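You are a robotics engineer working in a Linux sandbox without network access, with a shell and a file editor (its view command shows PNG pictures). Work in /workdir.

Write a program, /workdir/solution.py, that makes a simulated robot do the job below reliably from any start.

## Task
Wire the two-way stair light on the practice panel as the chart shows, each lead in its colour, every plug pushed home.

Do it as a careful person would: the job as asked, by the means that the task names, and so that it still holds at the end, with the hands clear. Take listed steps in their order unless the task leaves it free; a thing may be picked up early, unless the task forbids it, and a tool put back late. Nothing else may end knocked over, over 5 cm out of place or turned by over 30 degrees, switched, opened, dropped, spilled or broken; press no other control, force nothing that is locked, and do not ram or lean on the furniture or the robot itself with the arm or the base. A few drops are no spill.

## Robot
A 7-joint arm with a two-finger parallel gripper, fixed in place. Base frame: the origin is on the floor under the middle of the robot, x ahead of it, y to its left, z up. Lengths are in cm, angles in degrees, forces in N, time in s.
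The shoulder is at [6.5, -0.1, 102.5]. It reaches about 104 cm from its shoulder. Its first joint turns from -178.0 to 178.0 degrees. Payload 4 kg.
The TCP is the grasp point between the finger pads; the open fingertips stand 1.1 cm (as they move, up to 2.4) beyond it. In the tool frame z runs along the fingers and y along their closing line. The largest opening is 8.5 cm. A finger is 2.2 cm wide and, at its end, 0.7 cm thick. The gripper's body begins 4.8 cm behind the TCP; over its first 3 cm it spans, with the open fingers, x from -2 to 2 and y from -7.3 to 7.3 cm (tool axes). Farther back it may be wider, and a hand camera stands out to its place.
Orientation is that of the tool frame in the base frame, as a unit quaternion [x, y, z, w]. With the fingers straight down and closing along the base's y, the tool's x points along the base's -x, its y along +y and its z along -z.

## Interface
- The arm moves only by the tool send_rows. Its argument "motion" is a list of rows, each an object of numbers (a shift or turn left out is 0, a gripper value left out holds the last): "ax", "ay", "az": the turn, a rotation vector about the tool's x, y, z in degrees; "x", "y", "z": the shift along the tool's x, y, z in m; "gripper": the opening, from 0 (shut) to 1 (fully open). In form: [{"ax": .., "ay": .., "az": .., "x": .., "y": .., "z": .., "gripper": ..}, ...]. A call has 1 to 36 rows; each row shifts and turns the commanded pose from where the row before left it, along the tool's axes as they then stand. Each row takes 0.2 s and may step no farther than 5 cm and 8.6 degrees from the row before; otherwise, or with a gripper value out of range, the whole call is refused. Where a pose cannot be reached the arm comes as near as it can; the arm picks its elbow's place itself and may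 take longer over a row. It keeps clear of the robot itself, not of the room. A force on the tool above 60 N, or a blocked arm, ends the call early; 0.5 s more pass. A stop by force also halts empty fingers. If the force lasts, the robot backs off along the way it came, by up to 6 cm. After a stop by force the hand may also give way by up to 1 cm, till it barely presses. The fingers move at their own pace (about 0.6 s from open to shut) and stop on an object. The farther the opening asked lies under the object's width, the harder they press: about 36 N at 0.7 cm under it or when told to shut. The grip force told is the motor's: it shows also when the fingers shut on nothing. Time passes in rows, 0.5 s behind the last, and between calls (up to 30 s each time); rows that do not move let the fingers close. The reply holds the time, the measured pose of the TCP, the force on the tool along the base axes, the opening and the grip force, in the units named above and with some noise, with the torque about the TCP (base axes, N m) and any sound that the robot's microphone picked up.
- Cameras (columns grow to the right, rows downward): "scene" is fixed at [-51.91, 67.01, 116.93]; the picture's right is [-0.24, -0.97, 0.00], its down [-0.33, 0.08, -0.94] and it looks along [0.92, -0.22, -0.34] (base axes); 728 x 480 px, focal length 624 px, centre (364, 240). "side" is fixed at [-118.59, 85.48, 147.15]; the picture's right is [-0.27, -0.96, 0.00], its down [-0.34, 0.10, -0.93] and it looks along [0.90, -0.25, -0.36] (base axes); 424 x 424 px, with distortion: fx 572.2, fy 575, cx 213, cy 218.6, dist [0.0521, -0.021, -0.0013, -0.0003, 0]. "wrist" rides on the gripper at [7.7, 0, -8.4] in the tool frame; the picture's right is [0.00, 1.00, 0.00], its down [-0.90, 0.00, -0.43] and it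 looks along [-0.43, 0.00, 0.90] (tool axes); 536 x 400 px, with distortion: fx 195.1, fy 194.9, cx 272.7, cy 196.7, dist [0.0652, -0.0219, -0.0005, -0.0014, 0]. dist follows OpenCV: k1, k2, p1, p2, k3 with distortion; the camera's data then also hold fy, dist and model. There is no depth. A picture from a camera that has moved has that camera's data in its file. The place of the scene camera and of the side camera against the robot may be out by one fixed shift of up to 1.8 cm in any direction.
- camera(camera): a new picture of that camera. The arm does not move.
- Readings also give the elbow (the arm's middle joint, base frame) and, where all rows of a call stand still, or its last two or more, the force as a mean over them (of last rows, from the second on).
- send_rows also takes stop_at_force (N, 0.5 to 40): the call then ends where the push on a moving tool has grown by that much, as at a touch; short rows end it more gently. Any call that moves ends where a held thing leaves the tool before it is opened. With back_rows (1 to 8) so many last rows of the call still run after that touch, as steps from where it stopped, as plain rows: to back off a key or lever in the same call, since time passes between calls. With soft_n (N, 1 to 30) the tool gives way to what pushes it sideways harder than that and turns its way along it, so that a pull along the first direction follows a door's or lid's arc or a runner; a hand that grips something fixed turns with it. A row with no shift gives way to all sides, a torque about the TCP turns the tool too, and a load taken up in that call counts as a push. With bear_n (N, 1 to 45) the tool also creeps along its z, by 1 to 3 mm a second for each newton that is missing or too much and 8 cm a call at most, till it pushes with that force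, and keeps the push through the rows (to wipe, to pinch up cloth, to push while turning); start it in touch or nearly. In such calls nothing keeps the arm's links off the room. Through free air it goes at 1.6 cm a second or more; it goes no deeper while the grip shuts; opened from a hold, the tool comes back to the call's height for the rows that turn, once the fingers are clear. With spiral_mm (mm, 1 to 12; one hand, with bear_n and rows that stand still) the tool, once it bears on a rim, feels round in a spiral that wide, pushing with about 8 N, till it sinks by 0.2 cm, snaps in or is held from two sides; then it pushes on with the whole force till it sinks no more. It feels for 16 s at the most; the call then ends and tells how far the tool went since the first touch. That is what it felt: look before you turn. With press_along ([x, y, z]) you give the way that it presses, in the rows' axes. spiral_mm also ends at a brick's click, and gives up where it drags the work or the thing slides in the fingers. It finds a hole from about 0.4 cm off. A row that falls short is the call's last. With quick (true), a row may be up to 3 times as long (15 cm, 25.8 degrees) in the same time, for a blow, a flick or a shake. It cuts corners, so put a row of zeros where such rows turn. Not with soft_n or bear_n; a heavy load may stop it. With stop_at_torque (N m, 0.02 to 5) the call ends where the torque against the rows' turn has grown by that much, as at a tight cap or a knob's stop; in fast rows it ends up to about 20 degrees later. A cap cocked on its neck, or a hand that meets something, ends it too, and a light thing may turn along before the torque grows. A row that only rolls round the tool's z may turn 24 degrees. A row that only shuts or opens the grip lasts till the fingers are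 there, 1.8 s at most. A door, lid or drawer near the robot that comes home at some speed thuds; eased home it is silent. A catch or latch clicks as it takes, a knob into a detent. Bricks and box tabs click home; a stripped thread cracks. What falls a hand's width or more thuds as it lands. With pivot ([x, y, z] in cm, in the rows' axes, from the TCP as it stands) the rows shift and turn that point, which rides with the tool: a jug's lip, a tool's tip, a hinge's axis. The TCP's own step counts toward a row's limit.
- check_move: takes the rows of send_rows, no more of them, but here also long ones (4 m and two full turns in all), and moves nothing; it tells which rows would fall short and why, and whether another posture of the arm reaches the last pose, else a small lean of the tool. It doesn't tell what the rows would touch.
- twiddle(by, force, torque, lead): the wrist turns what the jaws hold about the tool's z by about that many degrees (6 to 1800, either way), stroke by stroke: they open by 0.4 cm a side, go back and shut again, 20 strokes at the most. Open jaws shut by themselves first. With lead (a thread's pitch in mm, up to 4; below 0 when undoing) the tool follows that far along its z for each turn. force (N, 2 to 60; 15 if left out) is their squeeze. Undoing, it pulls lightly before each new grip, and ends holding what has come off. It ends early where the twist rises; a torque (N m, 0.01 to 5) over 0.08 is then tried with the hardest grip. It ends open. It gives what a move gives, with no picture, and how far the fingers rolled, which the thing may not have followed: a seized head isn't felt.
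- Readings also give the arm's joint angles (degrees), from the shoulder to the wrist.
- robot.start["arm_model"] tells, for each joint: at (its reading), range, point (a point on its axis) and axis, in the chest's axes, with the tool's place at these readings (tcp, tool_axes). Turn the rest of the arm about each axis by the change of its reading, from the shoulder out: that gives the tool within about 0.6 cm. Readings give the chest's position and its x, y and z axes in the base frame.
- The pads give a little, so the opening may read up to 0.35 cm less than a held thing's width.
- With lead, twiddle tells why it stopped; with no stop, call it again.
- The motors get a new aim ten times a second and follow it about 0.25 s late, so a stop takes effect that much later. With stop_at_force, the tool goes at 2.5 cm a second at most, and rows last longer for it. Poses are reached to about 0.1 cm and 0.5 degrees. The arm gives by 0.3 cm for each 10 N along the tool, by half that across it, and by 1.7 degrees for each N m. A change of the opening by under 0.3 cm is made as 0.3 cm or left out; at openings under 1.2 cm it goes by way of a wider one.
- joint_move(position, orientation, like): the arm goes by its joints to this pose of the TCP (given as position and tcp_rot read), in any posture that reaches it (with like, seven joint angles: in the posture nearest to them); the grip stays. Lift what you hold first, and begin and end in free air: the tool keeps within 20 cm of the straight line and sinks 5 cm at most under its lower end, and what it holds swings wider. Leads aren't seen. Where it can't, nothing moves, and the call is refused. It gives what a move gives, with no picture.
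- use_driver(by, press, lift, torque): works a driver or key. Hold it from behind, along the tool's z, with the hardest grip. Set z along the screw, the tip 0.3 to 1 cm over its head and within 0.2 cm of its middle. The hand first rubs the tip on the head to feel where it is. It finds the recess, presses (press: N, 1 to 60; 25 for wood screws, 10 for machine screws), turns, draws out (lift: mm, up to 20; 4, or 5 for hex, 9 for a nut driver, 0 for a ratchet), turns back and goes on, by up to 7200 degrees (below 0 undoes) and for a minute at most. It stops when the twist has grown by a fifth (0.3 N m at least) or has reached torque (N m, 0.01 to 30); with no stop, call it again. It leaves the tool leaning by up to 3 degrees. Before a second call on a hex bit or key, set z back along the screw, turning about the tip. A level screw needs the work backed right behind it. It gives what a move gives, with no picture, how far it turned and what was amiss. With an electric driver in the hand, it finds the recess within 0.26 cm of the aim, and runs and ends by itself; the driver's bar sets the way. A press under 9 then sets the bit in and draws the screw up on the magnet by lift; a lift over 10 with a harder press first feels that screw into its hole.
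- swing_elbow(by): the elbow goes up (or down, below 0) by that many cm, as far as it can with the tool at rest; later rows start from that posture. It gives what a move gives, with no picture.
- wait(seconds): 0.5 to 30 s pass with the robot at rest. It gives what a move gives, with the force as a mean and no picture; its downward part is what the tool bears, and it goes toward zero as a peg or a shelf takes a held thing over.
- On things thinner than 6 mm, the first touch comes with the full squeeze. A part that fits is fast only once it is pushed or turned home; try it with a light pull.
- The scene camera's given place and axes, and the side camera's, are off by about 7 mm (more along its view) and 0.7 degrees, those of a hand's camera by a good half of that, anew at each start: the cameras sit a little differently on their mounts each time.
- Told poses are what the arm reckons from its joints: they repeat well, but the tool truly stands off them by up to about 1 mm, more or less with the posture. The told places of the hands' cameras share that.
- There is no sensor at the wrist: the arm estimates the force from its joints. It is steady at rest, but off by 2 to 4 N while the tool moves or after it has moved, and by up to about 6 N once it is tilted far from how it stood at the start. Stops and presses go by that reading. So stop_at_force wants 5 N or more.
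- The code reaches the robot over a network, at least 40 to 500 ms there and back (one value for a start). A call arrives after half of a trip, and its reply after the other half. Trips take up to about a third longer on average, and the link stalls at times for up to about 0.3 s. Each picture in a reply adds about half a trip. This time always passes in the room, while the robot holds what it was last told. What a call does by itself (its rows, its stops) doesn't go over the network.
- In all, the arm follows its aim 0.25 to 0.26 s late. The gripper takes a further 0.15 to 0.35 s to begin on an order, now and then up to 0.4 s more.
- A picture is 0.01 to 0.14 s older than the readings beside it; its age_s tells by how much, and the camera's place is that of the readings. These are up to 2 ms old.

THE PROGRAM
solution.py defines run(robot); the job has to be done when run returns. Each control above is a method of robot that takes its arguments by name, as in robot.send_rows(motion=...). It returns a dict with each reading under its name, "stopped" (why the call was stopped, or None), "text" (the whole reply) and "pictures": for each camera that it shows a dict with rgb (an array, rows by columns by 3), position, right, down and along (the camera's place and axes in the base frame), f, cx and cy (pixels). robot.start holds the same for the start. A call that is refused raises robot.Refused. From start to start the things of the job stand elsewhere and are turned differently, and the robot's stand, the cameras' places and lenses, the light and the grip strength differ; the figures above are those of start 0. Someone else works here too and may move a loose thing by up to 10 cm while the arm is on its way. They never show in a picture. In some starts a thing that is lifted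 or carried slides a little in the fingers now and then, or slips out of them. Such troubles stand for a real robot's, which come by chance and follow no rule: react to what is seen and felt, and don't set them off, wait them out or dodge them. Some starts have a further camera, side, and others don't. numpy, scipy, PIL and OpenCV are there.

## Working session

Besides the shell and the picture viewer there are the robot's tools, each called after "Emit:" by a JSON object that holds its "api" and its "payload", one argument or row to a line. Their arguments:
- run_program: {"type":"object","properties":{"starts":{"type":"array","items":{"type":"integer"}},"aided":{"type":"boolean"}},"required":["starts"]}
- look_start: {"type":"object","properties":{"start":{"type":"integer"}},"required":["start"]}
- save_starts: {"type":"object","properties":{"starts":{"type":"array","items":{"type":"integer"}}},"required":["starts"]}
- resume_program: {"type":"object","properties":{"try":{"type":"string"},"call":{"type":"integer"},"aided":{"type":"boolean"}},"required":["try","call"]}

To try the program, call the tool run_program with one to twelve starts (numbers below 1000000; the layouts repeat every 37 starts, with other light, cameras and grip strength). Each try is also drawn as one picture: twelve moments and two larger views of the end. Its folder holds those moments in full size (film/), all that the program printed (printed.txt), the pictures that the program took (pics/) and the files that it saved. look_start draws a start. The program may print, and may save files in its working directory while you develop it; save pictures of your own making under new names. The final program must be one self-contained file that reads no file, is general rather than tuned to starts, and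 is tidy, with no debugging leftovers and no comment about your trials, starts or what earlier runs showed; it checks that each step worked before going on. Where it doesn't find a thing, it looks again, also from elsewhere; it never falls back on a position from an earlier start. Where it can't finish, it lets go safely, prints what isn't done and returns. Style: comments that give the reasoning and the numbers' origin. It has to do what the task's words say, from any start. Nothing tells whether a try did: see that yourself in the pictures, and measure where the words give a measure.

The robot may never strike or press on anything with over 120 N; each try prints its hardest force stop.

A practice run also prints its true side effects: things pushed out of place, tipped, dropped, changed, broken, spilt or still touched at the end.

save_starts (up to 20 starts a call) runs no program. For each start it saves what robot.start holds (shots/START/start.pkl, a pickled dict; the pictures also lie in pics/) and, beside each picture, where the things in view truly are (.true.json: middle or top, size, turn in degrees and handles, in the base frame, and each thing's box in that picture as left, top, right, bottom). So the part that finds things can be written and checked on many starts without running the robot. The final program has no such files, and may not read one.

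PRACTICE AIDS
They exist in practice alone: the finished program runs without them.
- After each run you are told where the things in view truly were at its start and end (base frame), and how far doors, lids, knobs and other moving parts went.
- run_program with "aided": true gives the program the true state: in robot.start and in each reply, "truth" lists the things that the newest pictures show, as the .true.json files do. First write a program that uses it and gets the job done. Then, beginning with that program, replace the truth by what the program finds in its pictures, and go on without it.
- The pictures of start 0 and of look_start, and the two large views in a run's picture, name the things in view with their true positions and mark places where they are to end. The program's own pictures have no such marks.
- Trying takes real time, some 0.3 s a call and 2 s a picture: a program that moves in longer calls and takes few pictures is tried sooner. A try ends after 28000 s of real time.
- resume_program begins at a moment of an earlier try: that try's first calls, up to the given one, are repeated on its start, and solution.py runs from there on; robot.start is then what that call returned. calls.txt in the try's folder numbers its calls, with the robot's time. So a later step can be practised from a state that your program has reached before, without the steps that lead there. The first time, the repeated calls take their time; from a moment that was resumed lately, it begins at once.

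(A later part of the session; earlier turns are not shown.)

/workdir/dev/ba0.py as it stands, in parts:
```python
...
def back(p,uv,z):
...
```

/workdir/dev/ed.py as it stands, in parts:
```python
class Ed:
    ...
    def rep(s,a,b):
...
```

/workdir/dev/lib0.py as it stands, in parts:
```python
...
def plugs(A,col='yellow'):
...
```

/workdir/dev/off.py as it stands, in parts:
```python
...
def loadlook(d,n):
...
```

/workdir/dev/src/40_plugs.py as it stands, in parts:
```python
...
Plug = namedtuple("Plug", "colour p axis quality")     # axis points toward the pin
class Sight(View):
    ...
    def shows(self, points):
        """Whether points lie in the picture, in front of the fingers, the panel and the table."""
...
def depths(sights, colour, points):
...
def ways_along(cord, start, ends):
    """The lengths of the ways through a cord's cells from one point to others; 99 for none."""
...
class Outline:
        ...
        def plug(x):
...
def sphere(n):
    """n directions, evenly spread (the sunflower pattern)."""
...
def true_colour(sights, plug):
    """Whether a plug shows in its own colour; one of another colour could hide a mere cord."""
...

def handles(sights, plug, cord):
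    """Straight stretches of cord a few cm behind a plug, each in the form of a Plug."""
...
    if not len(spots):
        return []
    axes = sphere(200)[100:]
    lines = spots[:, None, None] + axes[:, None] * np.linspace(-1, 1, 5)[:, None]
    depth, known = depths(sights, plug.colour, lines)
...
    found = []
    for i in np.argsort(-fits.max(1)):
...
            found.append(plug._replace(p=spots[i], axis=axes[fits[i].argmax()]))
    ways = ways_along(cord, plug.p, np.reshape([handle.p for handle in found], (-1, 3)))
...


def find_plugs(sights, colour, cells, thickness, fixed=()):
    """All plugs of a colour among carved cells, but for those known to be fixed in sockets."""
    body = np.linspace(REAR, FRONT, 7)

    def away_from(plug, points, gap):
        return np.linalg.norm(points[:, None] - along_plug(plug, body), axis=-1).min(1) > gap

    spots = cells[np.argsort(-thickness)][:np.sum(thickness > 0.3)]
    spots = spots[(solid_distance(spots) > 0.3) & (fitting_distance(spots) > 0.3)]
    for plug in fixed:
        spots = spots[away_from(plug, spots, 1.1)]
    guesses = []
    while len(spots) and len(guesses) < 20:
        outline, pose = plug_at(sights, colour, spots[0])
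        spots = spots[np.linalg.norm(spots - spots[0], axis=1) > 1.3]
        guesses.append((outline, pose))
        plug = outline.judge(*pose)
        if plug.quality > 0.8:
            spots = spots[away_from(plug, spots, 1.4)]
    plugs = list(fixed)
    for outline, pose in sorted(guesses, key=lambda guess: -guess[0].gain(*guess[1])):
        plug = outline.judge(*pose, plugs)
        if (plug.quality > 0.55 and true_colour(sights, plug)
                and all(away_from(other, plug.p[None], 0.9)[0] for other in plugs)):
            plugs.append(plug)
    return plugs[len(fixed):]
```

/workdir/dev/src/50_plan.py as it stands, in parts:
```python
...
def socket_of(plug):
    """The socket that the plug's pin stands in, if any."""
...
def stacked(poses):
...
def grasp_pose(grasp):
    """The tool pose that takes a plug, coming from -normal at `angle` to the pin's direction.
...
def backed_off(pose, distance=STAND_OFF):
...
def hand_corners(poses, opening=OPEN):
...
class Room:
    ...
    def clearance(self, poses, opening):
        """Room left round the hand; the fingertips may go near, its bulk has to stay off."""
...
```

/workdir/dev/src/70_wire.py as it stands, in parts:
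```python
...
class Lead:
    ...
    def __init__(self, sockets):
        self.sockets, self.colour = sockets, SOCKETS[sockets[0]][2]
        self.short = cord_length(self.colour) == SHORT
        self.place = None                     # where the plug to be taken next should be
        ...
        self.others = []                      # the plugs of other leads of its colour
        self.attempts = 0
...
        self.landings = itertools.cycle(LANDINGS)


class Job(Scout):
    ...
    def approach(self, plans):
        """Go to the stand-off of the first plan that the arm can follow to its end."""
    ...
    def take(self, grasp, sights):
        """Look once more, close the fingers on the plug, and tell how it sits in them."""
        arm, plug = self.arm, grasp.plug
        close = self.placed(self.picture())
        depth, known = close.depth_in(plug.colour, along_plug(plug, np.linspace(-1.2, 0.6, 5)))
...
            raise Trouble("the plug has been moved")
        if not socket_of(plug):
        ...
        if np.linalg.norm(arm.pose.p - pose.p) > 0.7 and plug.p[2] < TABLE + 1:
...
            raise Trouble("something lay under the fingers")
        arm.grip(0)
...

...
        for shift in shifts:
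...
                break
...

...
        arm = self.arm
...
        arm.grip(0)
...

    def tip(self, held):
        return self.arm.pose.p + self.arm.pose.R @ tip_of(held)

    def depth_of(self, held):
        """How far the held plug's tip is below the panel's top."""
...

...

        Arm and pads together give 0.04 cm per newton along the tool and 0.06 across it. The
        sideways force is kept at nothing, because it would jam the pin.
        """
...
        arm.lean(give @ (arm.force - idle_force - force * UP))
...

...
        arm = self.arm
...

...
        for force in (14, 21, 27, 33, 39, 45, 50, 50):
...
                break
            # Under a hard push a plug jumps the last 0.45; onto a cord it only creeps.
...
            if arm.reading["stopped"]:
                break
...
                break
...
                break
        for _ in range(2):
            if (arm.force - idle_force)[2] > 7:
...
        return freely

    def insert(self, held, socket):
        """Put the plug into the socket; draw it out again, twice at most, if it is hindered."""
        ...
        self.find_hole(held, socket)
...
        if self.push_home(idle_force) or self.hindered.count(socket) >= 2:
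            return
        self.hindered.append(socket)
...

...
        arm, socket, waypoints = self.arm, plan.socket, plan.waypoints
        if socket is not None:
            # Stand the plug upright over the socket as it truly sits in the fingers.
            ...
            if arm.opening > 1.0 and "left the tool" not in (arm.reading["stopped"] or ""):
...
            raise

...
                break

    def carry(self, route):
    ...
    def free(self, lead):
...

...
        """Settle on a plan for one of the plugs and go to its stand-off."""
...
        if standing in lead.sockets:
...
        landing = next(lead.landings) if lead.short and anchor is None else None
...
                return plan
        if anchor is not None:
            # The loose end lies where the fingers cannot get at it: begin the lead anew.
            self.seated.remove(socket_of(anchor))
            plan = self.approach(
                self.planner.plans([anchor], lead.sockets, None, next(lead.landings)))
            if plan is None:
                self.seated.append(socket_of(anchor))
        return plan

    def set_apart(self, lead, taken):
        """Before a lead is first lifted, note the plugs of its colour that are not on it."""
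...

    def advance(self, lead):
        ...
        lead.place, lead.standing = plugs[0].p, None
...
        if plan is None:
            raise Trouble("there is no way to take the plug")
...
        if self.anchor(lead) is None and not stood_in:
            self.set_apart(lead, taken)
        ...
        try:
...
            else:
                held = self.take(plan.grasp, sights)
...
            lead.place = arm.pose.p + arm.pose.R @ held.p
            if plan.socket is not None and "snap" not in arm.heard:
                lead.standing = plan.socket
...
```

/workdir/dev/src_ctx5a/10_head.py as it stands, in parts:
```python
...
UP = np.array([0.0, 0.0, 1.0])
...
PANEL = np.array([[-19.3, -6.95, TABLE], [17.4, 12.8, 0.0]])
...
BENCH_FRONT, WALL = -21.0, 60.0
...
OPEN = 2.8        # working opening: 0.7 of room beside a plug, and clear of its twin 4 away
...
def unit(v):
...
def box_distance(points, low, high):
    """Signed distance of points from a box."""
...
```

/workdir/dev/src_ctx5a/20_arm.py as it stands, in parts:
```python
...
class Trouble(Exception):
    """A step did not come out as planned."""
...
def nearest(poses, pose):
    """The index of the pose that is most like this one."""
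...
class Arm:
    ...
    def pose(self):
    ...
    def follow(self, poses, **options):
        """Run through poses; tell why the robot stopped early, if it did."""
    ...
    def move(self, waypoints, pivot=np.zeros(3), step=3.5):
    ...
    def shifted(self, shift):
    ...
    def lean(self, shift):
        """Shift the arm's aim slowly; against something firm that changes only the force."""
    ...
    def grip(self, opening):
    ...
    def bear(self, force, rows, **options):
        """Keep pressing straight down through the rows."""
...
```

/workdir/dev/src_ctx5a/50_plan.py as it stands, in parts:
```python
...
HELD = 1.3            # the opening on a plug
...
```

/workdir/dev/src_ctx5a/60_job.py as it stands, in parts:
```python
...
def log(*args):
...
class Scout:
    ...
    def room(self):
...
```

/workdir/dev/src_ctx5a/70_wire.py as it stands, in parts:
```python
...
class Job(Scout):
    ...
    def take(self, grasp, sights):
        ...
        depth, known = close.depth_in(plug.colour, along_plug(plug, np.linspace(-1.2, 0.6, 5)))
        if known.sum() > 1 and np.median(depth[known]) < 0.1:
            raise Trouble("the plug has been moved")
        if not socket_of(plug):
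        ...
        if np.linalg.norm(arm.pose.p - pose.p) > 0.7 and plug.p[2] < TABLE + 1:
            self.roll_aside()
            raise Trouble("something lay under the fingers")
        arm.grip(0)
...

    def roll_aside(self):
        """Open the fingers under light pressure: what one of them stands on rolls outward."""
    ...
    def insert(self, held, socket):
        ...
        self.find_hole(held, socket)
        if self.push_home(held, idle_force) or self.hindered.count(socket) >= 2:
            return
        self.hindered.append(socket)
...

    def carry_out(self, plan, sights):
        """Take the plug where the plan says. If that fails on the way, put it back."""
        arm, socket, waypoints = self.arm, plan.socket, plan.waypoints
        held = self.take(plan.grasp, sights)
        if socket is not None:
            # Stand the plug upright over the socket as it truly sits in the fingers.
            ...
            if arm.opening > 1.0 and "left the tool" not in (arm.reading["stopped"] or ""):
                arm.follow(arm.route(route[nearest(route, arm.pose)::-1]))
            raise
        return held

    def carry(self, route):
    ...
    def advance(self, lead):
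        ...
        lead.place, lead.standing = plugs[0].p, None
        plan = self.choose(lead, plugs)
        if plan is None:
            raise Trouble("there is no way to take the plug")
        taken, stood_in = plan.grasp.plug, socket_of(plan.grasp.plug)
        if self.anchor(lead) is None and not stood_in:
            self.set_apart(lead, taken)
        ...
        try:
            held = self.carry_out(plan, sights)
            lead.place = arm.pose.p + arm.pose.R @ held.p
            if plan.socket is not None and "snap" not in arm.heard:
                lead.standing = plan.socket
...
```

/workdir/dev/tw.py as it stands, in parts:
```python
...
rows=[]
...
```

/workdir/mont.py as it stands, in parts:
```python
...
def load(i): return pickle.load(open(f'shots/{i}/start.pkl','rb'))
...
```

```bash
cd /workdir/dev; cat > p_tmp.py <<'EOF'
from ed import Ed
with Ed('40_plugs.py') as e:
    s=open('/workdir/dev/src/40_plugs.py').read()
    e.rep(s[s.index('def handles('):s.index('def find_plugs(')],'''def handles(sights, plug, cord):
    """Straight stretches of cord a few cm behind a plug, each in the form of a Plug."""
    spots = cord[abs(np.linalg.norm(cord - plug.p, axis=1) - 6) < 2.5]
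    if not len(spots):
        return []
    axes = sphere(200)[100:]
    lines = spots[:, None, None] + axes[:, None] * np.linspace(-1, 1, 5)[:, None]
    depth, known = depths(sights, plug.colour, lines)
    # Only a thin line, seen from its side, tells where a cord is; before a plug any ghost shows.
    fits = np.where(known, np.interp(depth, [-0.2, 0.1, 0.25, 0.4], [-2, 1, 1, 0]), 0).mean(3)
    end_on = unit(plug.p - np.array([sight.p for sight in sights])) @ axes.T
    fits = np.sum(fits * np.sqrt(1 - end_on ** 2)[:, None], 0)
    found = []
    for i in np.argsort(-fits.max(1)):
        if fits[i].max() > 1.8 and all(np.linalg.norm(spots[i] - h.p) > 1 for h in found):
            found.append(plug._replace(p=spots[i], axis=axes[fits[i].argmax()]))
    ways = ways_along(cord, plug.p, np.reshape([handle.p for handle in found], (-1, 3)))
    return [handle for handle, way in zip(found, ways) if way < 15]


''')
with Ed('70_wire.py') as e:
    s=open('/workdir/dev/src/70_wire.py').read()
    e.rep('''        self.attempts = 0
''','''        self.attempts = 0
        self.fumbles = 0                      # attempts since a plug was last got hold of
''')
    e.rep('''        if known.sum() > 1 and np.median(depth[known]) < 0.1:
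''','''        if (known.sum() > 1 and np.median(depth[known]) < 0.1) or not true_colour([close], plug):
''')
    e.rep('''            self.roll_aside()
''','''            self.slide_aside(plug)
''')
    e.rep(s[s.index('    def roll_aside('):s.index('    def tip(')],'''    def slide_aside(self, plug):
        """Press lightly on what a finger has landed on, and slide it along past the plug."""
        arm, along = self.arm, unit(plug.axis * [1, 1, 0])
        # Forward is best, which draws its cord after it; but not up against the panel.
        shifts = sorted((4.5 * along, -4.5 * along),
                        key=lambda shift: box_distance(plug.p + 1.6 * shift, *PANEL) < 3)
        for shift in shifts:
            route = arm.route([arm.shifted(shift)], step=0.3)
            if (self.room.clearance(stacked(route), OPEN).min() > 0
                    and route[-1].p[1] > BENCH_FRONT + 3):
                arm.bear(8, [{}] * 4 + arm.rows(route))
                log("slid", shift, arm.pose.p - route[-1].p, arm.force)
                break
        arm.move([backed_off(arm.pose, 2)])

    def tow(self, plan):
        """Move a plug by its cord, gently; the next look shows how it has come to lie."""
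        arm = self.arm
        arm.follow(arm.route([grasp_pose(plan.grasp)], step=0.5), stop_at_force=10)
        arm.grip(0)
        log("cord", arm.opening, arm.pose.p - grasp_pose(plan.grasp).p)
        if arm.opening > 1.0:
            raise Trouble("the fingers did not close on the cord alone")
        stopped = arm.follow(arm.route(plan.waypoints, step=0.5), stop_at_force=10)
        log("towed", stopped)

''')
    e.rep(s[s.index('    def push_home('):s.index('    def insert(')],'''    def press(self, force, idle_force):
        """Bring the push on the plug to this force, straight down; tell how far the hand sank.

        Arm and pads together give 0.04 cm per newton along the tool and 0.06 across it. The
        sideways force is kept at nothing, because it would jam the pin.
        """
        arm, before = self.arm, self.arm.pose
        give = 0.06 * np.eye(3) - 0.02 * np.outer(before.R[:, 2], before.R[:, 2])
        arm.lean(give @ (arm.force - idle_force - force * UP))
        log("pushed", arm.force - idle_force, self.depth_of(self.held), arm.heard)
        return before.p[2] - arm.pose.p[2]

    def can_press(self):
        """Not once the fingers have lost the plug, or have slid down it as far as the panel."""
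        arm = self.arm
        lowest = hand_corners(stacked([arm.pose]), HELD)[0, 0, :, 2].min()
        return arm.opening > 1.0 and lowest > 0.12

    def push_home(self, idle_force):
        """Press harder each time, until the plug snaps in; tell whether it went freely."""
        arm, freely = self.arm, True
        for force in (14, 21, 27, 33, 39, 45, 50, 50):
            if "snap" in arm.heard or not self.can_press():
                break
            # Under a hard push a plug jumps the last 0.45; onto a cord it only creeps.
            freely = self.press(force, idle_force) > 0.3 or force < 39
            if arm.reading["stopped"]:
                break
        # The snap comes up to 0.3 short of home: press on until the plug sinks no more.
        for force in (27, 33, 39):
            if "snap" not in arm.heard or not self.can_press():
                break
            if self.press(force, idle_force) < 0.12:
                break
        for _ in range(2):
            if (arm.force - idle_force)[2] > 7:
                self.press(3, idle_force)
        return freely

''')
    e.rep('''        if self.push_home(held, idle_force) or''','''        self.held = held
        if self.push_home(idle_force) or''')
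    e.rep('''            self.push_home(held, idle_force)
''','''            self.push_home(idle_force)
''')
    e.rep('''    def carry_out(self, plan, sights):
        """Take the plug where the plan says. If that fails on the way, put it back."""
        arm, socket, waypoints = self.arm, plan.socket, plan.waypoints
        held = self.take(plan.grasp, sights)
''','''    def carry_out(self, plan, held):
        """Take the held plug where the plan says. If that fails on the way, put it back."""
        arm, socket, waypoints = self.arm, plan.socket, plan.waypoints
''')
    e.rep('''                arm.follow(arm.route(route[nearest(route, arm.pose)::-1]))
            raise
        return held
''','''                self.retrace(route)
            raise

    def retrace(self, route):
        """Go back to a route's beginning, past the pose where the arm may have got stuck."""
        for skipped in (1, 3):
            first = max(nearest(route, self.arm.pose) - skipped, 0)
            if not self.arm.follow(self.arm.route(route[first::-1])):
                break
''')
    e.rep(s[s.index('    def choose('):s.index('    def set_apart(')],'''    def choose(self, lead, sights, plugs):
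        """Settle on a plan for one of the plugs and go to its stand-off."""
        planner, anchor, standing = self.planner, self.anchor(lead), socket_of(plugs[0])
        if standing in lead.sockets:
            return self.approach(planner.plans(plugs, [standing], anchor, None))
        landing = next(lead.landings) if lead.short and anchor is None else None
        direct = planner.plans(plugs, self.free(lead), anchor, landing)
        moves = planner.moves(plugs, anchor)
        tows = planner.tows(plugs, anchor, sights, self.cords[lead.colour])
        # What has failed twice is put last; every fourth time the cord is left alone, too.
        for plans in [[direct, moves, tows], [direct, moves, tows], [tows, direct, moves],
                      [direct, moves]][lead.fumbles % 4]:
            plan = self.approach(plans)
            if plan is not None:
                return plan
        if anchor is not None:
            # The loose end lies where the fingers cannot get at it: begin the lead anew.
            self.seated.remove(socket_of(anchor))
            plan = self.approach(
                self.planner.plans([anchor], lead.sockets, None, next(lead.landings)))
            if plan is None:
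                self.seated.append(socket_of(anchor))
        return plan

''')
    e.rep('''        plan = self.choose(lead, plugs)
        if plan is None:
            raise Trouble("there is no way to take the plug")
        taken, stood_in = plan.grasp.plug, socket_of(plan.grasp.plug)
''','''        plan = self.choose(lead, sights, plugs)
        lead.fumbles += 1
        if plan is None:
            raise Trouble("there is no way to take the plug")
        taken = plan.towed or plan.grasp.plug
        stood_in = socket_of(taken)
''')
    e.rep('''            held = self.carry_out(plan, sights)
            lead.place = arm.pose.p + arm.pose.R @ held.p
''','''            if plan.towed:
                held = taken._replace(p=(taken.p - grasp_pose(plan.grasp).p) @ arm.pose.R)
                self.tow(plan)
            else:
                held = self.take(plan.grasp, sights)
                lead.fumbles = 0
                self.carry_out(plan, held)
            lead.place = arm.pose.p + arm.pose.R @ held.p
''')
EOF
python p_tmp.py; python tw.py "019_start21:300:switch B C" "019_start21:388:switch B C" 019_start22:954 "019_start21:331:switch B C" "019_start21:419:switch B C" "019_start21:448:switch B C" "019_start21:478:switch B C" "019_start21:541:switch B C" | cut -c1-150
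cat > tc.py <<'EOF'
from off import *
R=pickle.load(open('/tmp/rows.pkl','rb')); n=0
for r in R:
    if not r['run'].startswith('019') or not r['went']: continue
    k=int(r['n'][1:])
    try: job,vs,L=loadlook(r['run'],k)
    except FileNotFoundError: continue
    p=Plug(L['colours'][0],np.array(r['p']),unit(np.array(r['ax'])),1); n+=1
    if not true_colour(vs,p): print(r['run'],r['n'],p,r['tr'])
print(n)
EOF
python tc.py
```

```text
019_start21:300:switch B C ['r[ 9.2 -7.7 -3.3][-1.   0.1 -0. ] q0.82'] 4 0.4s
   c5.6 r[14.5 -6.   3. ][-0.1  0.5  0.8] q0.82 120 1.1 [-161.5   31.7  -56.3] [13.  -5.9  3.9] -> [13.6 -9.   4.7] [-156.3   31.7  -56.3]
019_start21:388:switch B C ['r[ 5.6 -7.8 -2.2][-0.9  0.1 -0.3] q0.71'] 7 0.6s
   c4.1 r[ 9.7 -8.   0.6][-0.8 -0.6  0.2] q0.71 60 1.1 [ 21.8  46.4 -49.1] [11.7 -8.   1.3] -> [ 10.1 -10.4   0.9] [ 29.4  46.4 -49.1]
019_start22:954 ['y[-1.  -8.2 -2.3][ 1.  -0.2 -0.2] q0.55', 'y[-0.7 -8.1 -3.3][ 1.   0.2 -0. ] q0.66'] 18 2.2s
   c4.3 y[-3.  -8.6  0.6][-0.8  0.6  0.1] q0.55 60 0.8 [142.  -11.9  36.8] [-1.9 -9.9  2.2] -> [ -0.6 -14.8   2. ] [151.9 -11.9  36.8]
019_start21:331:switch B C ['r[ 5.  -7.9 -2.8][-0.9  0.3 -0.2] q0.91'] 4 0.4s
   c5.6 r[11.3 -6.   1. ][0.4 0.9 0.3] q0.91 120 0.8 [-114.    -0.     9.7] [11.4 -5.8  3. ] -> [ 7.5 -7.   3.3] [-96.2  -0.    9.7]
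019_start21:419:switch B C ['r[10.4 -8.  -2.4][ 0.9  0.4 -0.4] q0.83'] 5 0.4s
   c4.3 r[ 4.9 -8.   0.2][-0.5  0.8  0. ] q0.83 90 1.1 [-58.9  48.   -3. ] [ 4.3 -8.8  1.1] -> [  9.8 -11.    0.9] [-66.3  48.   -3. ]
019_start21:448:switch B C ['r[13.6 -8.7 -3.3][ 0.8  0.6 -0. ] q0.94'] 5 0.4s
   c4.8 r[ 10.5 -10.8  -3. ][-0.9 -0.5  0. ] q0.94 90 0.5 [28.3  0.  -0.9] [ 10.8 -10.7  -1.1] -> [ 12.6 -11.8  -0.3] [ 7.1  0.  -0.9]
019_start21:478:switch B C ['r[ 9.9 -7.9 -3.3][-1.   0.3  0. ] q0.91'] 6 0.5s
   c5.4 r[14.5 -4.8  3. ][-0.3  0.6  0.7] q0.91 90 1.1 [-66.2   0.  -45.9] [15.  -5.8  3.7] -> [ 4.3 -7.6  4.5] [-49.2   0.  -45.9]
019_start21:541:switch B C ['r[11.8 -7.8 -2.2][ 0.9  0.1 -0.4] q0.74'] 7 0.5s
   c3.9 r[ 8.5 -8.   0.2][-0.9  0.3  0.2] q0.74 120 0.8 [155.3 -35.2 -16.1] [ 7.6 -8.8  1.8] -> [ 11.7 -11.7   1.5] [149.5 -35.2 -16.1]
019_start22 @629 Plug(colour='yellow', p=array([-24.5, -11.8,  -3.4]), axis=array([-0.29,  0.96,  0.05]), quality=1) something is caught under th
231
```

```bash
cd /workdir; ls; wc -l dev/src/*.py; cat build.sh; cat dev/resume.py
```

```text
__pycache__
build.sh
dev
lg.sh
mo.py
mont.py
pics
push.sh
runs
shots
solution.py
start0
v
  109 dev/src/10_head.py
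  221 dev/src/20_arm.py
  199 dev/src/30_view.py
  349 dev/src/40_plugs.py
  387 dev/src/50_plan.py
  202 dev/src/60_job.py
  411 dev/src/70_wire.py
 1878 total
cd /workdir; cat dev/src/*.py dev/rec.py $1 > solution.py; python -m py_compile solution.py
def run(robot):
    REC[0]=rb=Rec(robot); job=Job(rb); arm=job.arm
    job.map_bench()
    Y=job.loose['yellow']
    for k in range(2):
        a=max(Y,key=lambda p:p.p[0]*(1-2*k)); b=min([p for p in Y if p is not a],key=lambda p:np.linalg.norm(p.p-a.p))
        mid=a._replace(p=(a.p+b.p)/2); g=Grasp(0,mid,-UP,80,0.4,False,0); pose=grasp_pose(g)
        if not job.travel(backed_off(pose)): continue
        arm.grip(7); arm.move([backed_off(pose,-0.2)]); arm.grip(2.3); log('squeezed',arm.opening); arm.grip(4); arm.move([backed_off(pose)]); arm.grip(OPEN)
    job.leads=job.leads[3:5]
    job.inspect=lambda:None
    try: job.wire()
    except Exception: P(traceback.format_exc()); print('CRASH')
```

```bash
cd /workdir; cat dev/src/10_head.py dev/src/20_arm.py dev/src/30_view.py
```

```text
"""Wire the two-way stair light on the practice panel.

Lengths are in cm, angles in degrees. Once the panel is found, everything is reckoned in the
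panel's frame: origin in socket 1 of switch A, x to the right, y to the back, z up.
"""
import itertools
from collections import namedtuple

import cv2
import numpy as np
from scipy.optimize import least_squares
from scipy.sparse.csgraph import dijkstra
from scipy.spatial import cKDTree
from scipy.spatial.transform import Rotation

UP = np.array([0.0, 0.0, 1.0])

# ---------------------------------------------------------------- the equipment
# All sizes were measured in calibrated pictures of the hand camera.
# Sockets: (column, row, colour); columns are 7.4 apart, rows 4.2.
SOCKETS = {
    "supply L": (0, 0, "red"), "fuse IN": (1, 0, "red"), "switch A C": (2, 0, "red"),
    "switch B C": (3, 0, "red"), "lamp L": (4, 0, "red"),
    "supply N": (0, 1, "black"), "fuse OUT": (1, 1, "red"), "switch A 1": (2, 1, "yellow"),
    "switch B 1": (3, 1, "yellow"), "lamp N": (4, 1, "black"),
    "supply E": (0, 2, "green"), "switch A 2": (2, 2, "yellow"),
    "switch B 2": (3, 2, "yellow"), "lamp E": (4, 2, "green"),
}
STEPS = np.array([(column - 2, 1 - row, 0) for column, row, _ in SOCKETS.values()], float)
GRID = STEPS * [7.4, 4.2, 0]
GRID_COLOURS = np.array([colour for _, _, colour in SOCKETS.values()])
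PLACE = dict(zip(SOCKETS, GRID))
COLOURS = ("red", "yellow", "green", "black")
DISC = 1.05                                   # radius of a socket's coloured disc
TABLE = -4.0                                  # the panel is 4 high
PANEL = np.array([[-19.3, -6.95, TABLE], [17.4, 12.8, 0.0]])
# The panel is screwed to the middle of a bench 120 wide, with a wall at its right end.
BENCH_FRONT, WALL = -21.0, 60.0
# Fuse, two toggles and lamp, as spheres (x, y, z, radius).
FITTINGS = np.array([
    [-9.6, 8.4, 0.3, 1.5], [-7.2, 8.4, 0.3, 1.5], [-1.0, 8.1, 1.0, 1.3], [6.4, 8.1, 1.0, 1.3],
    [13.8, 8.2, -0.6, 2.2], [13.8, 8.2, 2.0, 1.3], [13.8, 8.2, 3.8, 1.5]])
# The chart is an A3 sheet that leans back; its drawing repeats the socket grid a little larger.
CHART_SIZE, CHART_LEAN = (42.2, 30.1), 30.5
CHART_DOTS = STEPS[:, :2] * [8.02, 4.68] + [1.0, 10.8]

# A plug along its axis, from its middle: pin tip, front and rear of the body, end of the sleeve.
TIP, FRONT, REAR, SLEEVE = 2.8, 1.2, -1.8, -2.8
BODY_R, CORD_R = 0.71, 0.2                    # the body is a hexagon, 1.3 across its flats
LYING = 0.67                                  # height of a lying plug's axis

OPEN = 2.8        # working opening: 0.7 of room beside a plug, and clear of its twin 4 away
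FINGER_END, FINGER_HALF = 2.4, 1.1            # nearly shut fingers, from the robot's data


def unit(v):
    return v / np.linalg.norm(v, axis=-1, keepdims=True)


def level(heading):
    """The horizontal direction with this heading."""
    return np.array([np.cos(np.radians(heading)), np.sin(np.radians(heading)), 0.0])


def heading_of(v):
    return np.degrees(np.arctan2(v[1], v[0]))


def wrap(angle):
    return (angle + 180) % 360 - 180


def turn(axes, angles):
    return Rotation.from_euler(axes, angles, degrees=True).as_matrix()


def angle_between(a, b):
    return np.degrees(np.arccos(np.clip(np.sum(a * b, -1), -1, 1)))


def hand_boxes(opening):
    """The hand as boxes (low and high corner) in the tool frame, from its outline in pictures."""
    h = opening / 2
    paired = [(1.1, h, h + 0.7, 1.4, FINGER_END), (1.1, h, h + 1.35, -1.8, 1.4),
              (1.4, h, h + 3.1, -3.3, -1.8), (1.95, h - 0.2, h + 4.0, -5.0, -3.3)]
    boxes = [[(-x, y0, z0), (x, y1, z1)] for x, a, b, z0, z1 in paired
             for y0, y1 in ((a, b), (-b, -a))]
    boxes += [[(-1.95, -6.5, -8.6), (1.95, 6.5, -5.0)],        # knuckles
              [(-1.4, -4.3, -10.5), (1.4, 4.3, -8.6)],         # palm
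              [(-5.5, -1.7, -12.4), (-3.0, 1.7, -8.5)],        # connector
              [(-3.8, -3.8, -24.0), (3.8, 3.8, -10.4)],        # motor and flange
              [(3.7, -1.3, -13.0), (9.9, 1.3, -8.5)],          # hand camera
              [(3.5, -4.8, -17.0), (7.9, 4.8, -14.0)],         # the arm's own camera
              [(-5.5, -5.5, -35.5), (5.5, 5.5, -24.0)]]        # wrist
    return np.array(boxes)


def box_corners(boxes):
    pick = np.array(list(itertools.product((0, 1), repeat=3)))
    return boxes[:, pick, np.arange(3)]


def box_distance(points, low, high):
    """Signed distance of points from a box."""
    beyond = np.maximum(low - points, points - high)
    outside = np.maximum(beyond, 0)
    return np.sqrt(np.sum(outside * outside, -1)) + np.minimum(beyond.max(-1), 0)


# ---------------------------------------------------------------- the arm
Pose = namedtuple("Pose", "p R")
DOWN = np.diag([1.0, -1.0, -1.0])             # fingers down, camera toward heading 0
CAMERA = np.array([7.7, 0.0, -8.4])           # in the tool frame
# Shoulder, link lengths and joint ranges, from the robot's arm model.
SHOULDER = np.array([6.0, 0.0, 102.5])
UPPER_ARM, FOREARM, HAND = 42.1, 31.45, 30.95
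LIMITS = np.array([175.0, 126.0, 175.0, 145.0, 175.0, 117.0, 175.0])


class Trouble(Exception):
    """A step did not come out as planned."""


def orient(angles):
    """Tool axes from heading (of the camera's side), roll, and lean (toward the camera's side)."""
    return turn("ZXY", np.asarray(angles, float) * [1, 1, -1]) @ DOWN


def angles_of(R):
    return Rotation.from_matrix(R @ DOWN).as_euler("ZXY", degrees=True) * [1, 1, -1]


def postures(p, R):
    """Best joint angles for tool poses (base frame) and their margin to the joints' ends.

    The joints' small offsets are left out, which costs a degree or two; the robot's own
    check_move has the last word.
    """
    swing = np.radians(np.arange(-60, 61, 15))[:, None, None]
    reach = p - HAND * R[..., 2] - SHOULDER
    length = np.linalg.norm(reach, axis=-1, keepdims=True)
    along = reach / length
    over = unit(UP - along * along[:, 2:] + 1e-9)
    near = (UPPER_ARM ** 2 - FOREARM ** 2 + length ** 2) / (2 * length)
    out = np.sqrt(np.maximum(UPPER_ARM ** 2 - near ** 2, 1e-4))
    elbow = near * along + out * (np.cos(swing) * over + np.sin(swing) * np.cross(along, over))
    upper, fore = unit(elbow), unit(reach - elbow)
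    hinge = unit(np.cross(upper, fore))
    q1 = np.arctan2(upper[..., 1], upper[..., 0])
    side = np.stack([-np.sin(q1), np.cos(q1), 0 * q1], -1)

    def about(a, b, axis):
        return np.arctan2(np.sum(np.cross(a, b) * axis, -1), np.sum(a * b, -1))

    options = []
    for flip in (1, -1):
        wrist = flip * unit(np.cross(fore, R[..., 2]) + 1e-9)
        options.append(np.degrees(np.stack([
            q1, np.arccos(upper[..., 2]), -about(side, hinge, upper), about(upper, fore, hinge),
            -about(hinge, wrist, fore), about(fore, R[..., 2], wrist),
            -about(wrist, -R[..., 1], R[..., 2])], -1)))
    q = np.concatenate(options)
    margin = np.minimum((LIMITS - abs(q)).min(-1), q[..., 3] - 10)
    margin = np.where(np.tile(elbow[..., 2], (2, 1)) > -2, margin, -90)
    comfort = np.minimum(margin, 20) - 3 * abs(np.tile(swing[:, 0], (2, 1))) - 0.02 * abs(q[..., 4])
    best = comfort.argmax(0), np.arange(len(p))
    return q[best], margin[best]


def nearest(poses, pose):
    """The index of the pose that is most like this one."""
    return int(np.argmin([np.linalg.norm(other.p - pose.p) + np.linalg.norm(other.R - pose.R)
                          for other in poses]))


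class Arm:
    """Moves the tool in the work frame. Every move is reckoned from the pose last measured."""

    def __init__(self, robot):
        self.robot = robot
        self.origin, self.axes = np.zeros(3), np.eye(3)
        self.reading = robot.start
        self.heard = ""
        self.reset_heading()

    def set_frame(self, origin, heading):
        self.origin, self.axes = origin, turn("Z", heading)
        self.reset_heading()

    def to_base(self, p, R):
        return self.origin + p @ self.axes.T, self.axes @ R

    @property
    def pose(self):
        R = Rotation.from_quat(self.reading["tcp_rot"]).as_matrix()
        return Pose((self.reading["position"] - self.origin) @ self.axes, self.axes.T @ R)

    @property
    def force(self):
        return self.reading["contact_force"] @ self.axes

    @property
    def opening(self):
        return self.reading["grip_width"]

    @property
    def shoulder(self):
        return (SHOULDER - self.origin) @ self.axes

    def reset_heading(self):
        self.heading = self.unwound(angles_of(self.pose.R)[0], self.pose.p)

    def unwound(self, heading, p):
        """The last joint's two ends meet where the camera faces the robot: count from opposite."""
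        outward = heading_of(p - self.shoulder)
        return outward + wrap(heading - outward)

    def margin(self, p, R):
        """How far (degrees) the joints stay from their ends at these poses."""
        return postures(*self.to_base(np.reshape(p, (-1, 3)), np.reshape(R, (-1, 3, 3))))[1]

    def route(self, waypoints, pivot=np.zeros(3), step=3.5, start=None):
        """Poses, a row apart, that take the point `pivot` of the tool straight through waypoints."""
        here = self.pose if start is None else start
        a = angles_of(here.R)
        a[0] = (self.heading + wrap(a[0] - self.heading) if start is None
                else self.unwound(a[0], here.p))
        at, poses = here.p + here.R @ pivot, []
        for p, R in waypoints:
            b, to = angles_of(R), p + R @ pivot
            small_turn = a[0] + wrap(b[0] - a[0])
            b[0] = small_turn if abs(small_turn - a[0]) < 20 else self.unwound(b[0], p)
            turning = np.hypot(abs(b[0] - a[0]) + abs(b[1] - a[1]), b[2] - a[2])
            swept = np.linalg.norm(to - at) + np.radians(turning) * np.linalg.norm(pivot)
            n = int(np.ceil(max(swept / step, turning / 7.5, 1e-6)))
            share = np.arange(1, n + 1)[:, None] / n
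            poses += [Pose(q - S @ pivot, S)
                      for q, S in zip(at + share * (to - at), orient(a + share * (b - a)))]
            a, at = b, to
        return poses

    def rows(self, poses):
        rows = []
        for a, b in zip([self.pose] + poses, poses):
            shift = a.R.T @ (b.p - a.p) / 100
            spin = Rotation.from_matrix(a.R.T @ b.R).as_rotvec(degrees=True)
            rows.append(dict(zip(("x", "y", "z", "ax", "ay", "az"), map(float, (*shift, *spin)))))
        return rows

    def can_follow(self, poses):
        stride = -(-len(poses) // 35)
        rows = self.rows(poses[stride - 1:-1:stride] + poses[-1:])
        try:
            return "would fall short" not in self.robot.check_move(motion=rows)
        except self.robot.Refused:
            return False

    def note(self, reply):
        self.reading = reply
        self.heard += "".join(line for line in reply["text"].splitlines() if "heard" in line)

    def follow(self, poses, **options):
        """Run through poses; tell why the robot stopped early, if it did."""
        for first in range(0, len(poses), 36):
            part = poses[first:first + 36]
            self.note(self.robot.send_rows(motion=self.rows(part), **options))
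            last = nearest(part, self.pose)
            for pose in part[:last] + [self.pose]:
                self.heading += wrap(angles_of(pose.R)[0] - self.heading)
            if self.reading["stopped"]:
                return self.reading["stopped"]
            if np.linalg.norm(self.pose.p - part[-1].p) > 0.8:
                return "it fell short"
        return None

    def move(self, waypoints, pivot=np.zeros(3), step=3.5):
        stopped = self.follow(self.route(waypoints, pivot, step))
        if stopped:
            raise Trouble("the arm was stopped: " + stopped)

    def shifted(self, shift):
        return Pose(self.pose.p + shift, self.pose.R)

    def lean(self, shift):
        """Shift the arm's aim slowly; against something firm that changes only the force."""
        self.follow(self.route([self.shifted(shift)], step=0.2))

    def grip(self, opening):
        self.note(self.robot.send_rows(motion=[{"gripper": opening / 8.5}]))

    def bear(self, force, rows, **options):
        """Keep pressing straight down through the rows."""
        self.note(self.robot.send_rows(motion=rows, bear_n=force, **options,
                                       press_along=(-UP @ self.pose.R).tolist()))

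    def lift_elbow(self):
        """Left to itself the elbow droops sideways, toward the room and the joints' ends."""
        p, R = self.to_base(*self.pose)
        reach = p - HAND * R[:, 2] - SHOULDER
        arm = self.reading["elbow"] - SHOULDER
        along = unit(reach) * (arm @ unit(reach))
        highest = along[2] + np.linalg.norm(arm - along) * np.linalg.norm(unit(reach)[:2])
        if highest - arm[2] > 5:
            self.note(self.robot.swing_elbow(by=float(min(highest - arm[2] - 1, 25))))

    @property
    def wound_up(self):
        joints = self.reading["joint angles"]
        return joints[1] < 0 or abs(joints[2]) > 110 or abs(joints[4]) > 150

    def change_posture(self, pose):
        """Go by the joints to a pose in free air, into the posture with most room to move on."""
        p, R = self.to_base(*pose)
        like = postures(p[None], R[None])[0][0]
        try:
            self.note(self.robot.joint_move(
                position=p.tolist(), orientation=Rotation.from_matrix(R).as_quat().tolist(),
                like=like.tolist()))
        except self.robot.Refused:
            return False
        self.reset_heading()
        return not self.reading["stopped"]

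    def looking(self, target, heading, elevation, distance):
        """The pose whose camera sees target a little above the fingers in its picture."""
        R = orient([heading, 0, 100 - elevation])
        back = UP * np.sin(np.radians(elevation)) - level(heading) * np.cos(np.radians(elevation))
        return Pose(target + distance * back - R @ CAMERA, R)


# ---------------------------------------------------------------- pictures
class View:
    """One picture with its camera."""

    def __init__(self, picture, tool=None, opening=OPEN):
        self.rgb = picture["rgb"]
        self.focal = np.array([picture["f"], picture.get("fy", picture["f"])])
        self.centre = np.array([picture["cx"], picture["cy"]])
        self.dist = np.array(picture.get("dist", np.zeros(5)), float)
        axes = np.stack([picture["right"], picture["down"], picture["along"]], 1)
        self.told = Pose(np.array(picture["position"], float), Rotation.from_matrix(axes).as_matrix())
        self.p, self.R = self.told
        self.tool, self.opening = tool, opening

    def place(self, mount, origin, axes):
        """Put the camera in the work frame, with its mount's error (shift, turn) taken out."""
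        p, R = self.told
        self.p = (p + R @ mount[:3] - origin) @ axes
        self.R = axes.T @ R @ Rotation.from_rotvec(mount[3:], degrees=True).as_matrix()
        return self

    def project(self, points):
        local = (points - self.p) @ self.R
        depth = np.maximum(local[..., 2], 1e-3)
        x, y = local[..., 0] / depth, local[..., 1] / depth
        k1, k2, p1, p2, _ = self.dist
        r2 = np.minimum(x * x + y * y, 3.2)    # the lens formula folds back beyond the corners
        gain = 1 + r2 * (k1 + k2 * r2)
        xy = np.clip(x * y, -2, 2)
        u = x * gain + 2 * p1 * xy + p2 * (r2 + 2 * np.minimum(x * x, r2))
        v = y * gain + 2 * p2 * xy + p1 * (r2 + 2 * np.minimum(y * y, r2))
        return np.stack([u, v], -1) * self.focal + self.centre

    def rays(self, pixels):
        flat = cv2.undistortPoints(((pixels - self.centre) / self.focal).reshape(-1, 1, 2),
                                   np.eye(3), self.dist).reshape(-1, 2)
        return unit(np.c_[flat, np.ones(len(flat))]) @ self.R.T

    def sample(self, image, points, outside=0.0):
        """The image's values where points show."""
        uv = np.clip(self.project(points), -9, 9999).astype(np.float32).reshape(-1, 2)
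        padded = np.pad(uv, ((0, -len(uv) % 1024), (0, 0))).reshape(-1, 1024, 2)
        values = cv2.remap(image, padded, None, cv2.INTER_LINEAR, borderValue=outside)
        return values.reshape(-1, *image.shape[2:])[:len(uv)].reshape(
            points.shape[:-1] + image.shape[2:])


def coloured_spots(view):
    """Middles and colours of the compact red, yellow and green spots in a picture."""
    image = cv2.GaussianBlur(view.rgb.astype(np.float32), (0, 0), 0.7)
    light = image.sum(2)
    white = np.median(image[light >= np.percentile(light, 97)], 0)
    r, g, b = (image / white).transpose(2, 0, 1)
    masks = {"red": (r - np.maximum(g, b) > 0.25 * r + 0.05) & (g - b < 0.4 * (r - b)),
             "yellow": (g - b > 0.22 * g + 0.04) & (r > 0.9 * g) & (g - b > 0.4 * (r - b)),
             "green": g - np.maximum(r, b) > 0.12 * g + 0.02}
    pixels, colours = [], []
    for colour, mask in masks.items():
        mask = cv2.morphologyEx(mask.astype(np.uint8), cv2.MORPH_CLOSE, np.ones((3, 3)))
        _, _, stats, middles = cv2.connectedComponentsWithStats(mask)
        for (_, _, width, height, area), middle in zip(stats[1:], middles[1:]):
            if 6 <= area < 900 and area > 0.4 * width * height:
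                pixels.append(middle)
                colours.append(colour)
    return np.array(pixels).reshape(-1, 2), np.array(colours)


Match = namedtuple("Match", "score origin heading sockets pixels")
FOUND = 7         # a match counts from this many of the 12 coloured sockets on


def match_panel(view):
    """Find the socket grid in one picture (base frame).

    Seen on any level plane under the camera the grid keeps its shape, and its scale tells the
    panel's height. The chart's copy of it leans, so it is distorted and does not match.
    """
    best = Match(0, None, None, None, None)
    pixels, colours = coloured_spots(view)
    if len(pixels) < 6:
        return best
    rays = view.rays(pixels)
    below = rays[:, 2] < -0.1
    pixels, colours, rays = pixels[below], colours[below], rays[below]
    spots = (rays[:, 0] + 1j * rays[:, 1]) / -rays[:, 2]
    grid = GRID[:, 0] + 1j * GRID[:, 1]
    same = GRID_COLOURS[:, None] == colours
    for a, b in itertools.combinations(range(len(grid)), 2):
        i, j = np.nonzero(same[a][:, None] & same[b] & ~np.eye(len(spots), dtype=bool))
        if abs(grid[a] - grid[b]) < 8 or not len(i):
            continue
        scale = (grid[b] - grid[a]) / (spots[j] - spots[i])
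        seen = grid[a] + scale[:, None] * (spots - spots[i][:, None])
        miss = np.where(same, abs(seen[:, None] - grid[:, None]), 9)
        at_table_height = abs(view.p[2] - abs(scale) - 80) < 35
        scores = np.exp(-(miss.min(2) / 0.7) ** 2).sum(1) * at_table_height
        k = scores.argmax()
        if scores[k] > best.score:
            offset = (spots[i[k]] - grid[a] / scale[k]) * abs(scale[k])
            found = miss[k].min(1) < 0.7
            best = Match(scores[k], view.p + [offset.real, offset.imag, -abs(scale[k])],
                         -np.degrees(np.angle(scale[k])), np.nonzero(found)[0],
                         pixels[miss[k].argmin(1)[found]])
    return best


def disc_middles(view):
    """Indices and exact pixels of the sockets whose discs show whole, from their rims."""
    darkest = cv2.GaussianBlur(view.rgb.min(2).astype(np.float32), (0, 0), 0.6)
    spokes = np.array([level(a) for a in np.arange(0, 360, 10)])
    radii = np.linspace(0.55, 1.55, 34)
    model = np.c_[np.ones(len(spokes)), spokes[:, :2]]
    indices, middles = [], []
    for index, middle in enumerate(GRID.copy()):
        for _ in range(3):
            values = view.sample(darkest, middle + spokes[:, None] * radii[:, None])
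            rise = np.gradient(values, axis=1)
            near = abs(np.arange(len(radii)) - rise.argmax(1)[:, None]) < 7
            weight = np.maximum(rise - rise.max(1, keepdims=True) / 2, 0) * near + 1e-9
            rim = weight @ radii / weight.sum(1)
            trust = np.ones(len(spokes))
            for _ in range(5):
                fit = np.linalg.lstsq(model * trust[:, None], rim * trust, rcond=None)[0]
                miss = abs(model @ fit - rim)
                trust = 1 / (1 + (miss / 0.05) ** 2)
            middle[:2] += np.clip(fit[1:], -0.4, 0.4)
        contrast = np.median(values[:, -6] - values[:, 3]) / (np.median(values[:, -6]) + 1)
        if abs(fit[0] - DISC) < 0.08 and np.mean(miss < 0.06) > 0.75 and contrast > 0.3:
            indices.append(index)
            middles.append(middle)
    return np.array(indices, int), view.project(np.array(middles).reshape(-1, 3))


def calibrate(views, origin, heading):
    """Fit the hand camera's mount error and the panel's place to the sockets in all views.

    Gives None if too few views show them, or if they disagree by over half a pixel.
    """
    def settle(x):
        for view in views:
            view.place(x[:6], x[6:9], turn("Z", x[9]))

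    def misses(x, seen):
        settle(x)
        # The mount is told to be off by some 4 mm and 0.4 degrees.
        return np.concatenate([(view.project(GRID[which]) - pixels).ravel()
                               for view, (which, pixels) in zip(views, seen) if len(which)]
                              + [x[:6] * 0.3])

    matches = [match_panel(view.place(np.zeros(6), np.zeros(3), np.eye(3))) for view in views]
    seen = [(m.sockets, m.pixels) if m.score >= FOUND else ([], []) for m in matches]
    x = np.r_[np.zeros(6), origin, heading]
    for _ in range(3):
        if sum(len(which) > 5 for which, _ in seen) < 3:
            return None
        x = least_squares(misses, x, args=(seen,), loss="soft_l1", f_scale=0.4).x
        error = np.median(abs(misses(x, seen)))
        seen = [disc_middles(view) for view in views]
    return (x[:6], x[6:9], x[9]) if error < 0.5 else None


def chart_pose(x, y, heading):
    """The middle of the chart's foot, and its axes: to the right, up the sheet, out of it."""
    return Pose(np.array([x, y, TABLE]), turn("ZX", [heading, 90 - CHART_LEAN]))


def find_chart(views):
    """Slide and turn the chart behind the panel till its coloured dots fall on their colours."""
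    places = np.mgrid[-24:24:0.7, 8:36:0.7].reshape(2, -1).T
    feet = np.c_[places, np.full(len(places), TABLE)]
    headings = np.arange(-36, 37, 2)
    scores = np.zeros((len(headings), len(places)))
    for view in views:
        r, g, b = cv2.GaussianBlur(view.rgb.astype(np.float32), (0, 0), 1.5).transpose(2, 0, 1)
        for colour, tint in (("red", r - g), ("yellow", g - b), ("green", 2 * (g - r))):
            tint = np.clip(tint / (r + g + b + 30), 0, 0.15)
            dots = CHART_DOTS[GRID_COLOURS == colour]
            for score, heading in zip(scores, headings):
                offsets = dots @ chart_pose(0, 0, heading).R[:, :2].T
                score += view.sample(tint, feet + offsets[:, None]).sum(0)
    i, j = np.unravel_index(scores.argmax(), scores.shape)
    return chart_pose(*places[j], headings[i])


def chart_distance(chart, points):
    """Distance from the chart, taken as solid behind its sheet to cover its prop."""
    half, height = CHART_SIZE[0] / 2, CHART_SIZE[1]
    return box_distance((points - chart.p) @ chart.R, [-half, -8, -14], [half, height, 0])


def solid_distance(points):
    """Distance from the table and the panel."""
    return np.minimum(points[..., 2] - TABLE, box_distance(points, *PANEL))


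def fitting_distance(points):
    return np.min(np.linalg.norm(points[..., None, :] - FITTINGS[:, :3], axis=-1) - FITTINGS[:, 3], -1)
```

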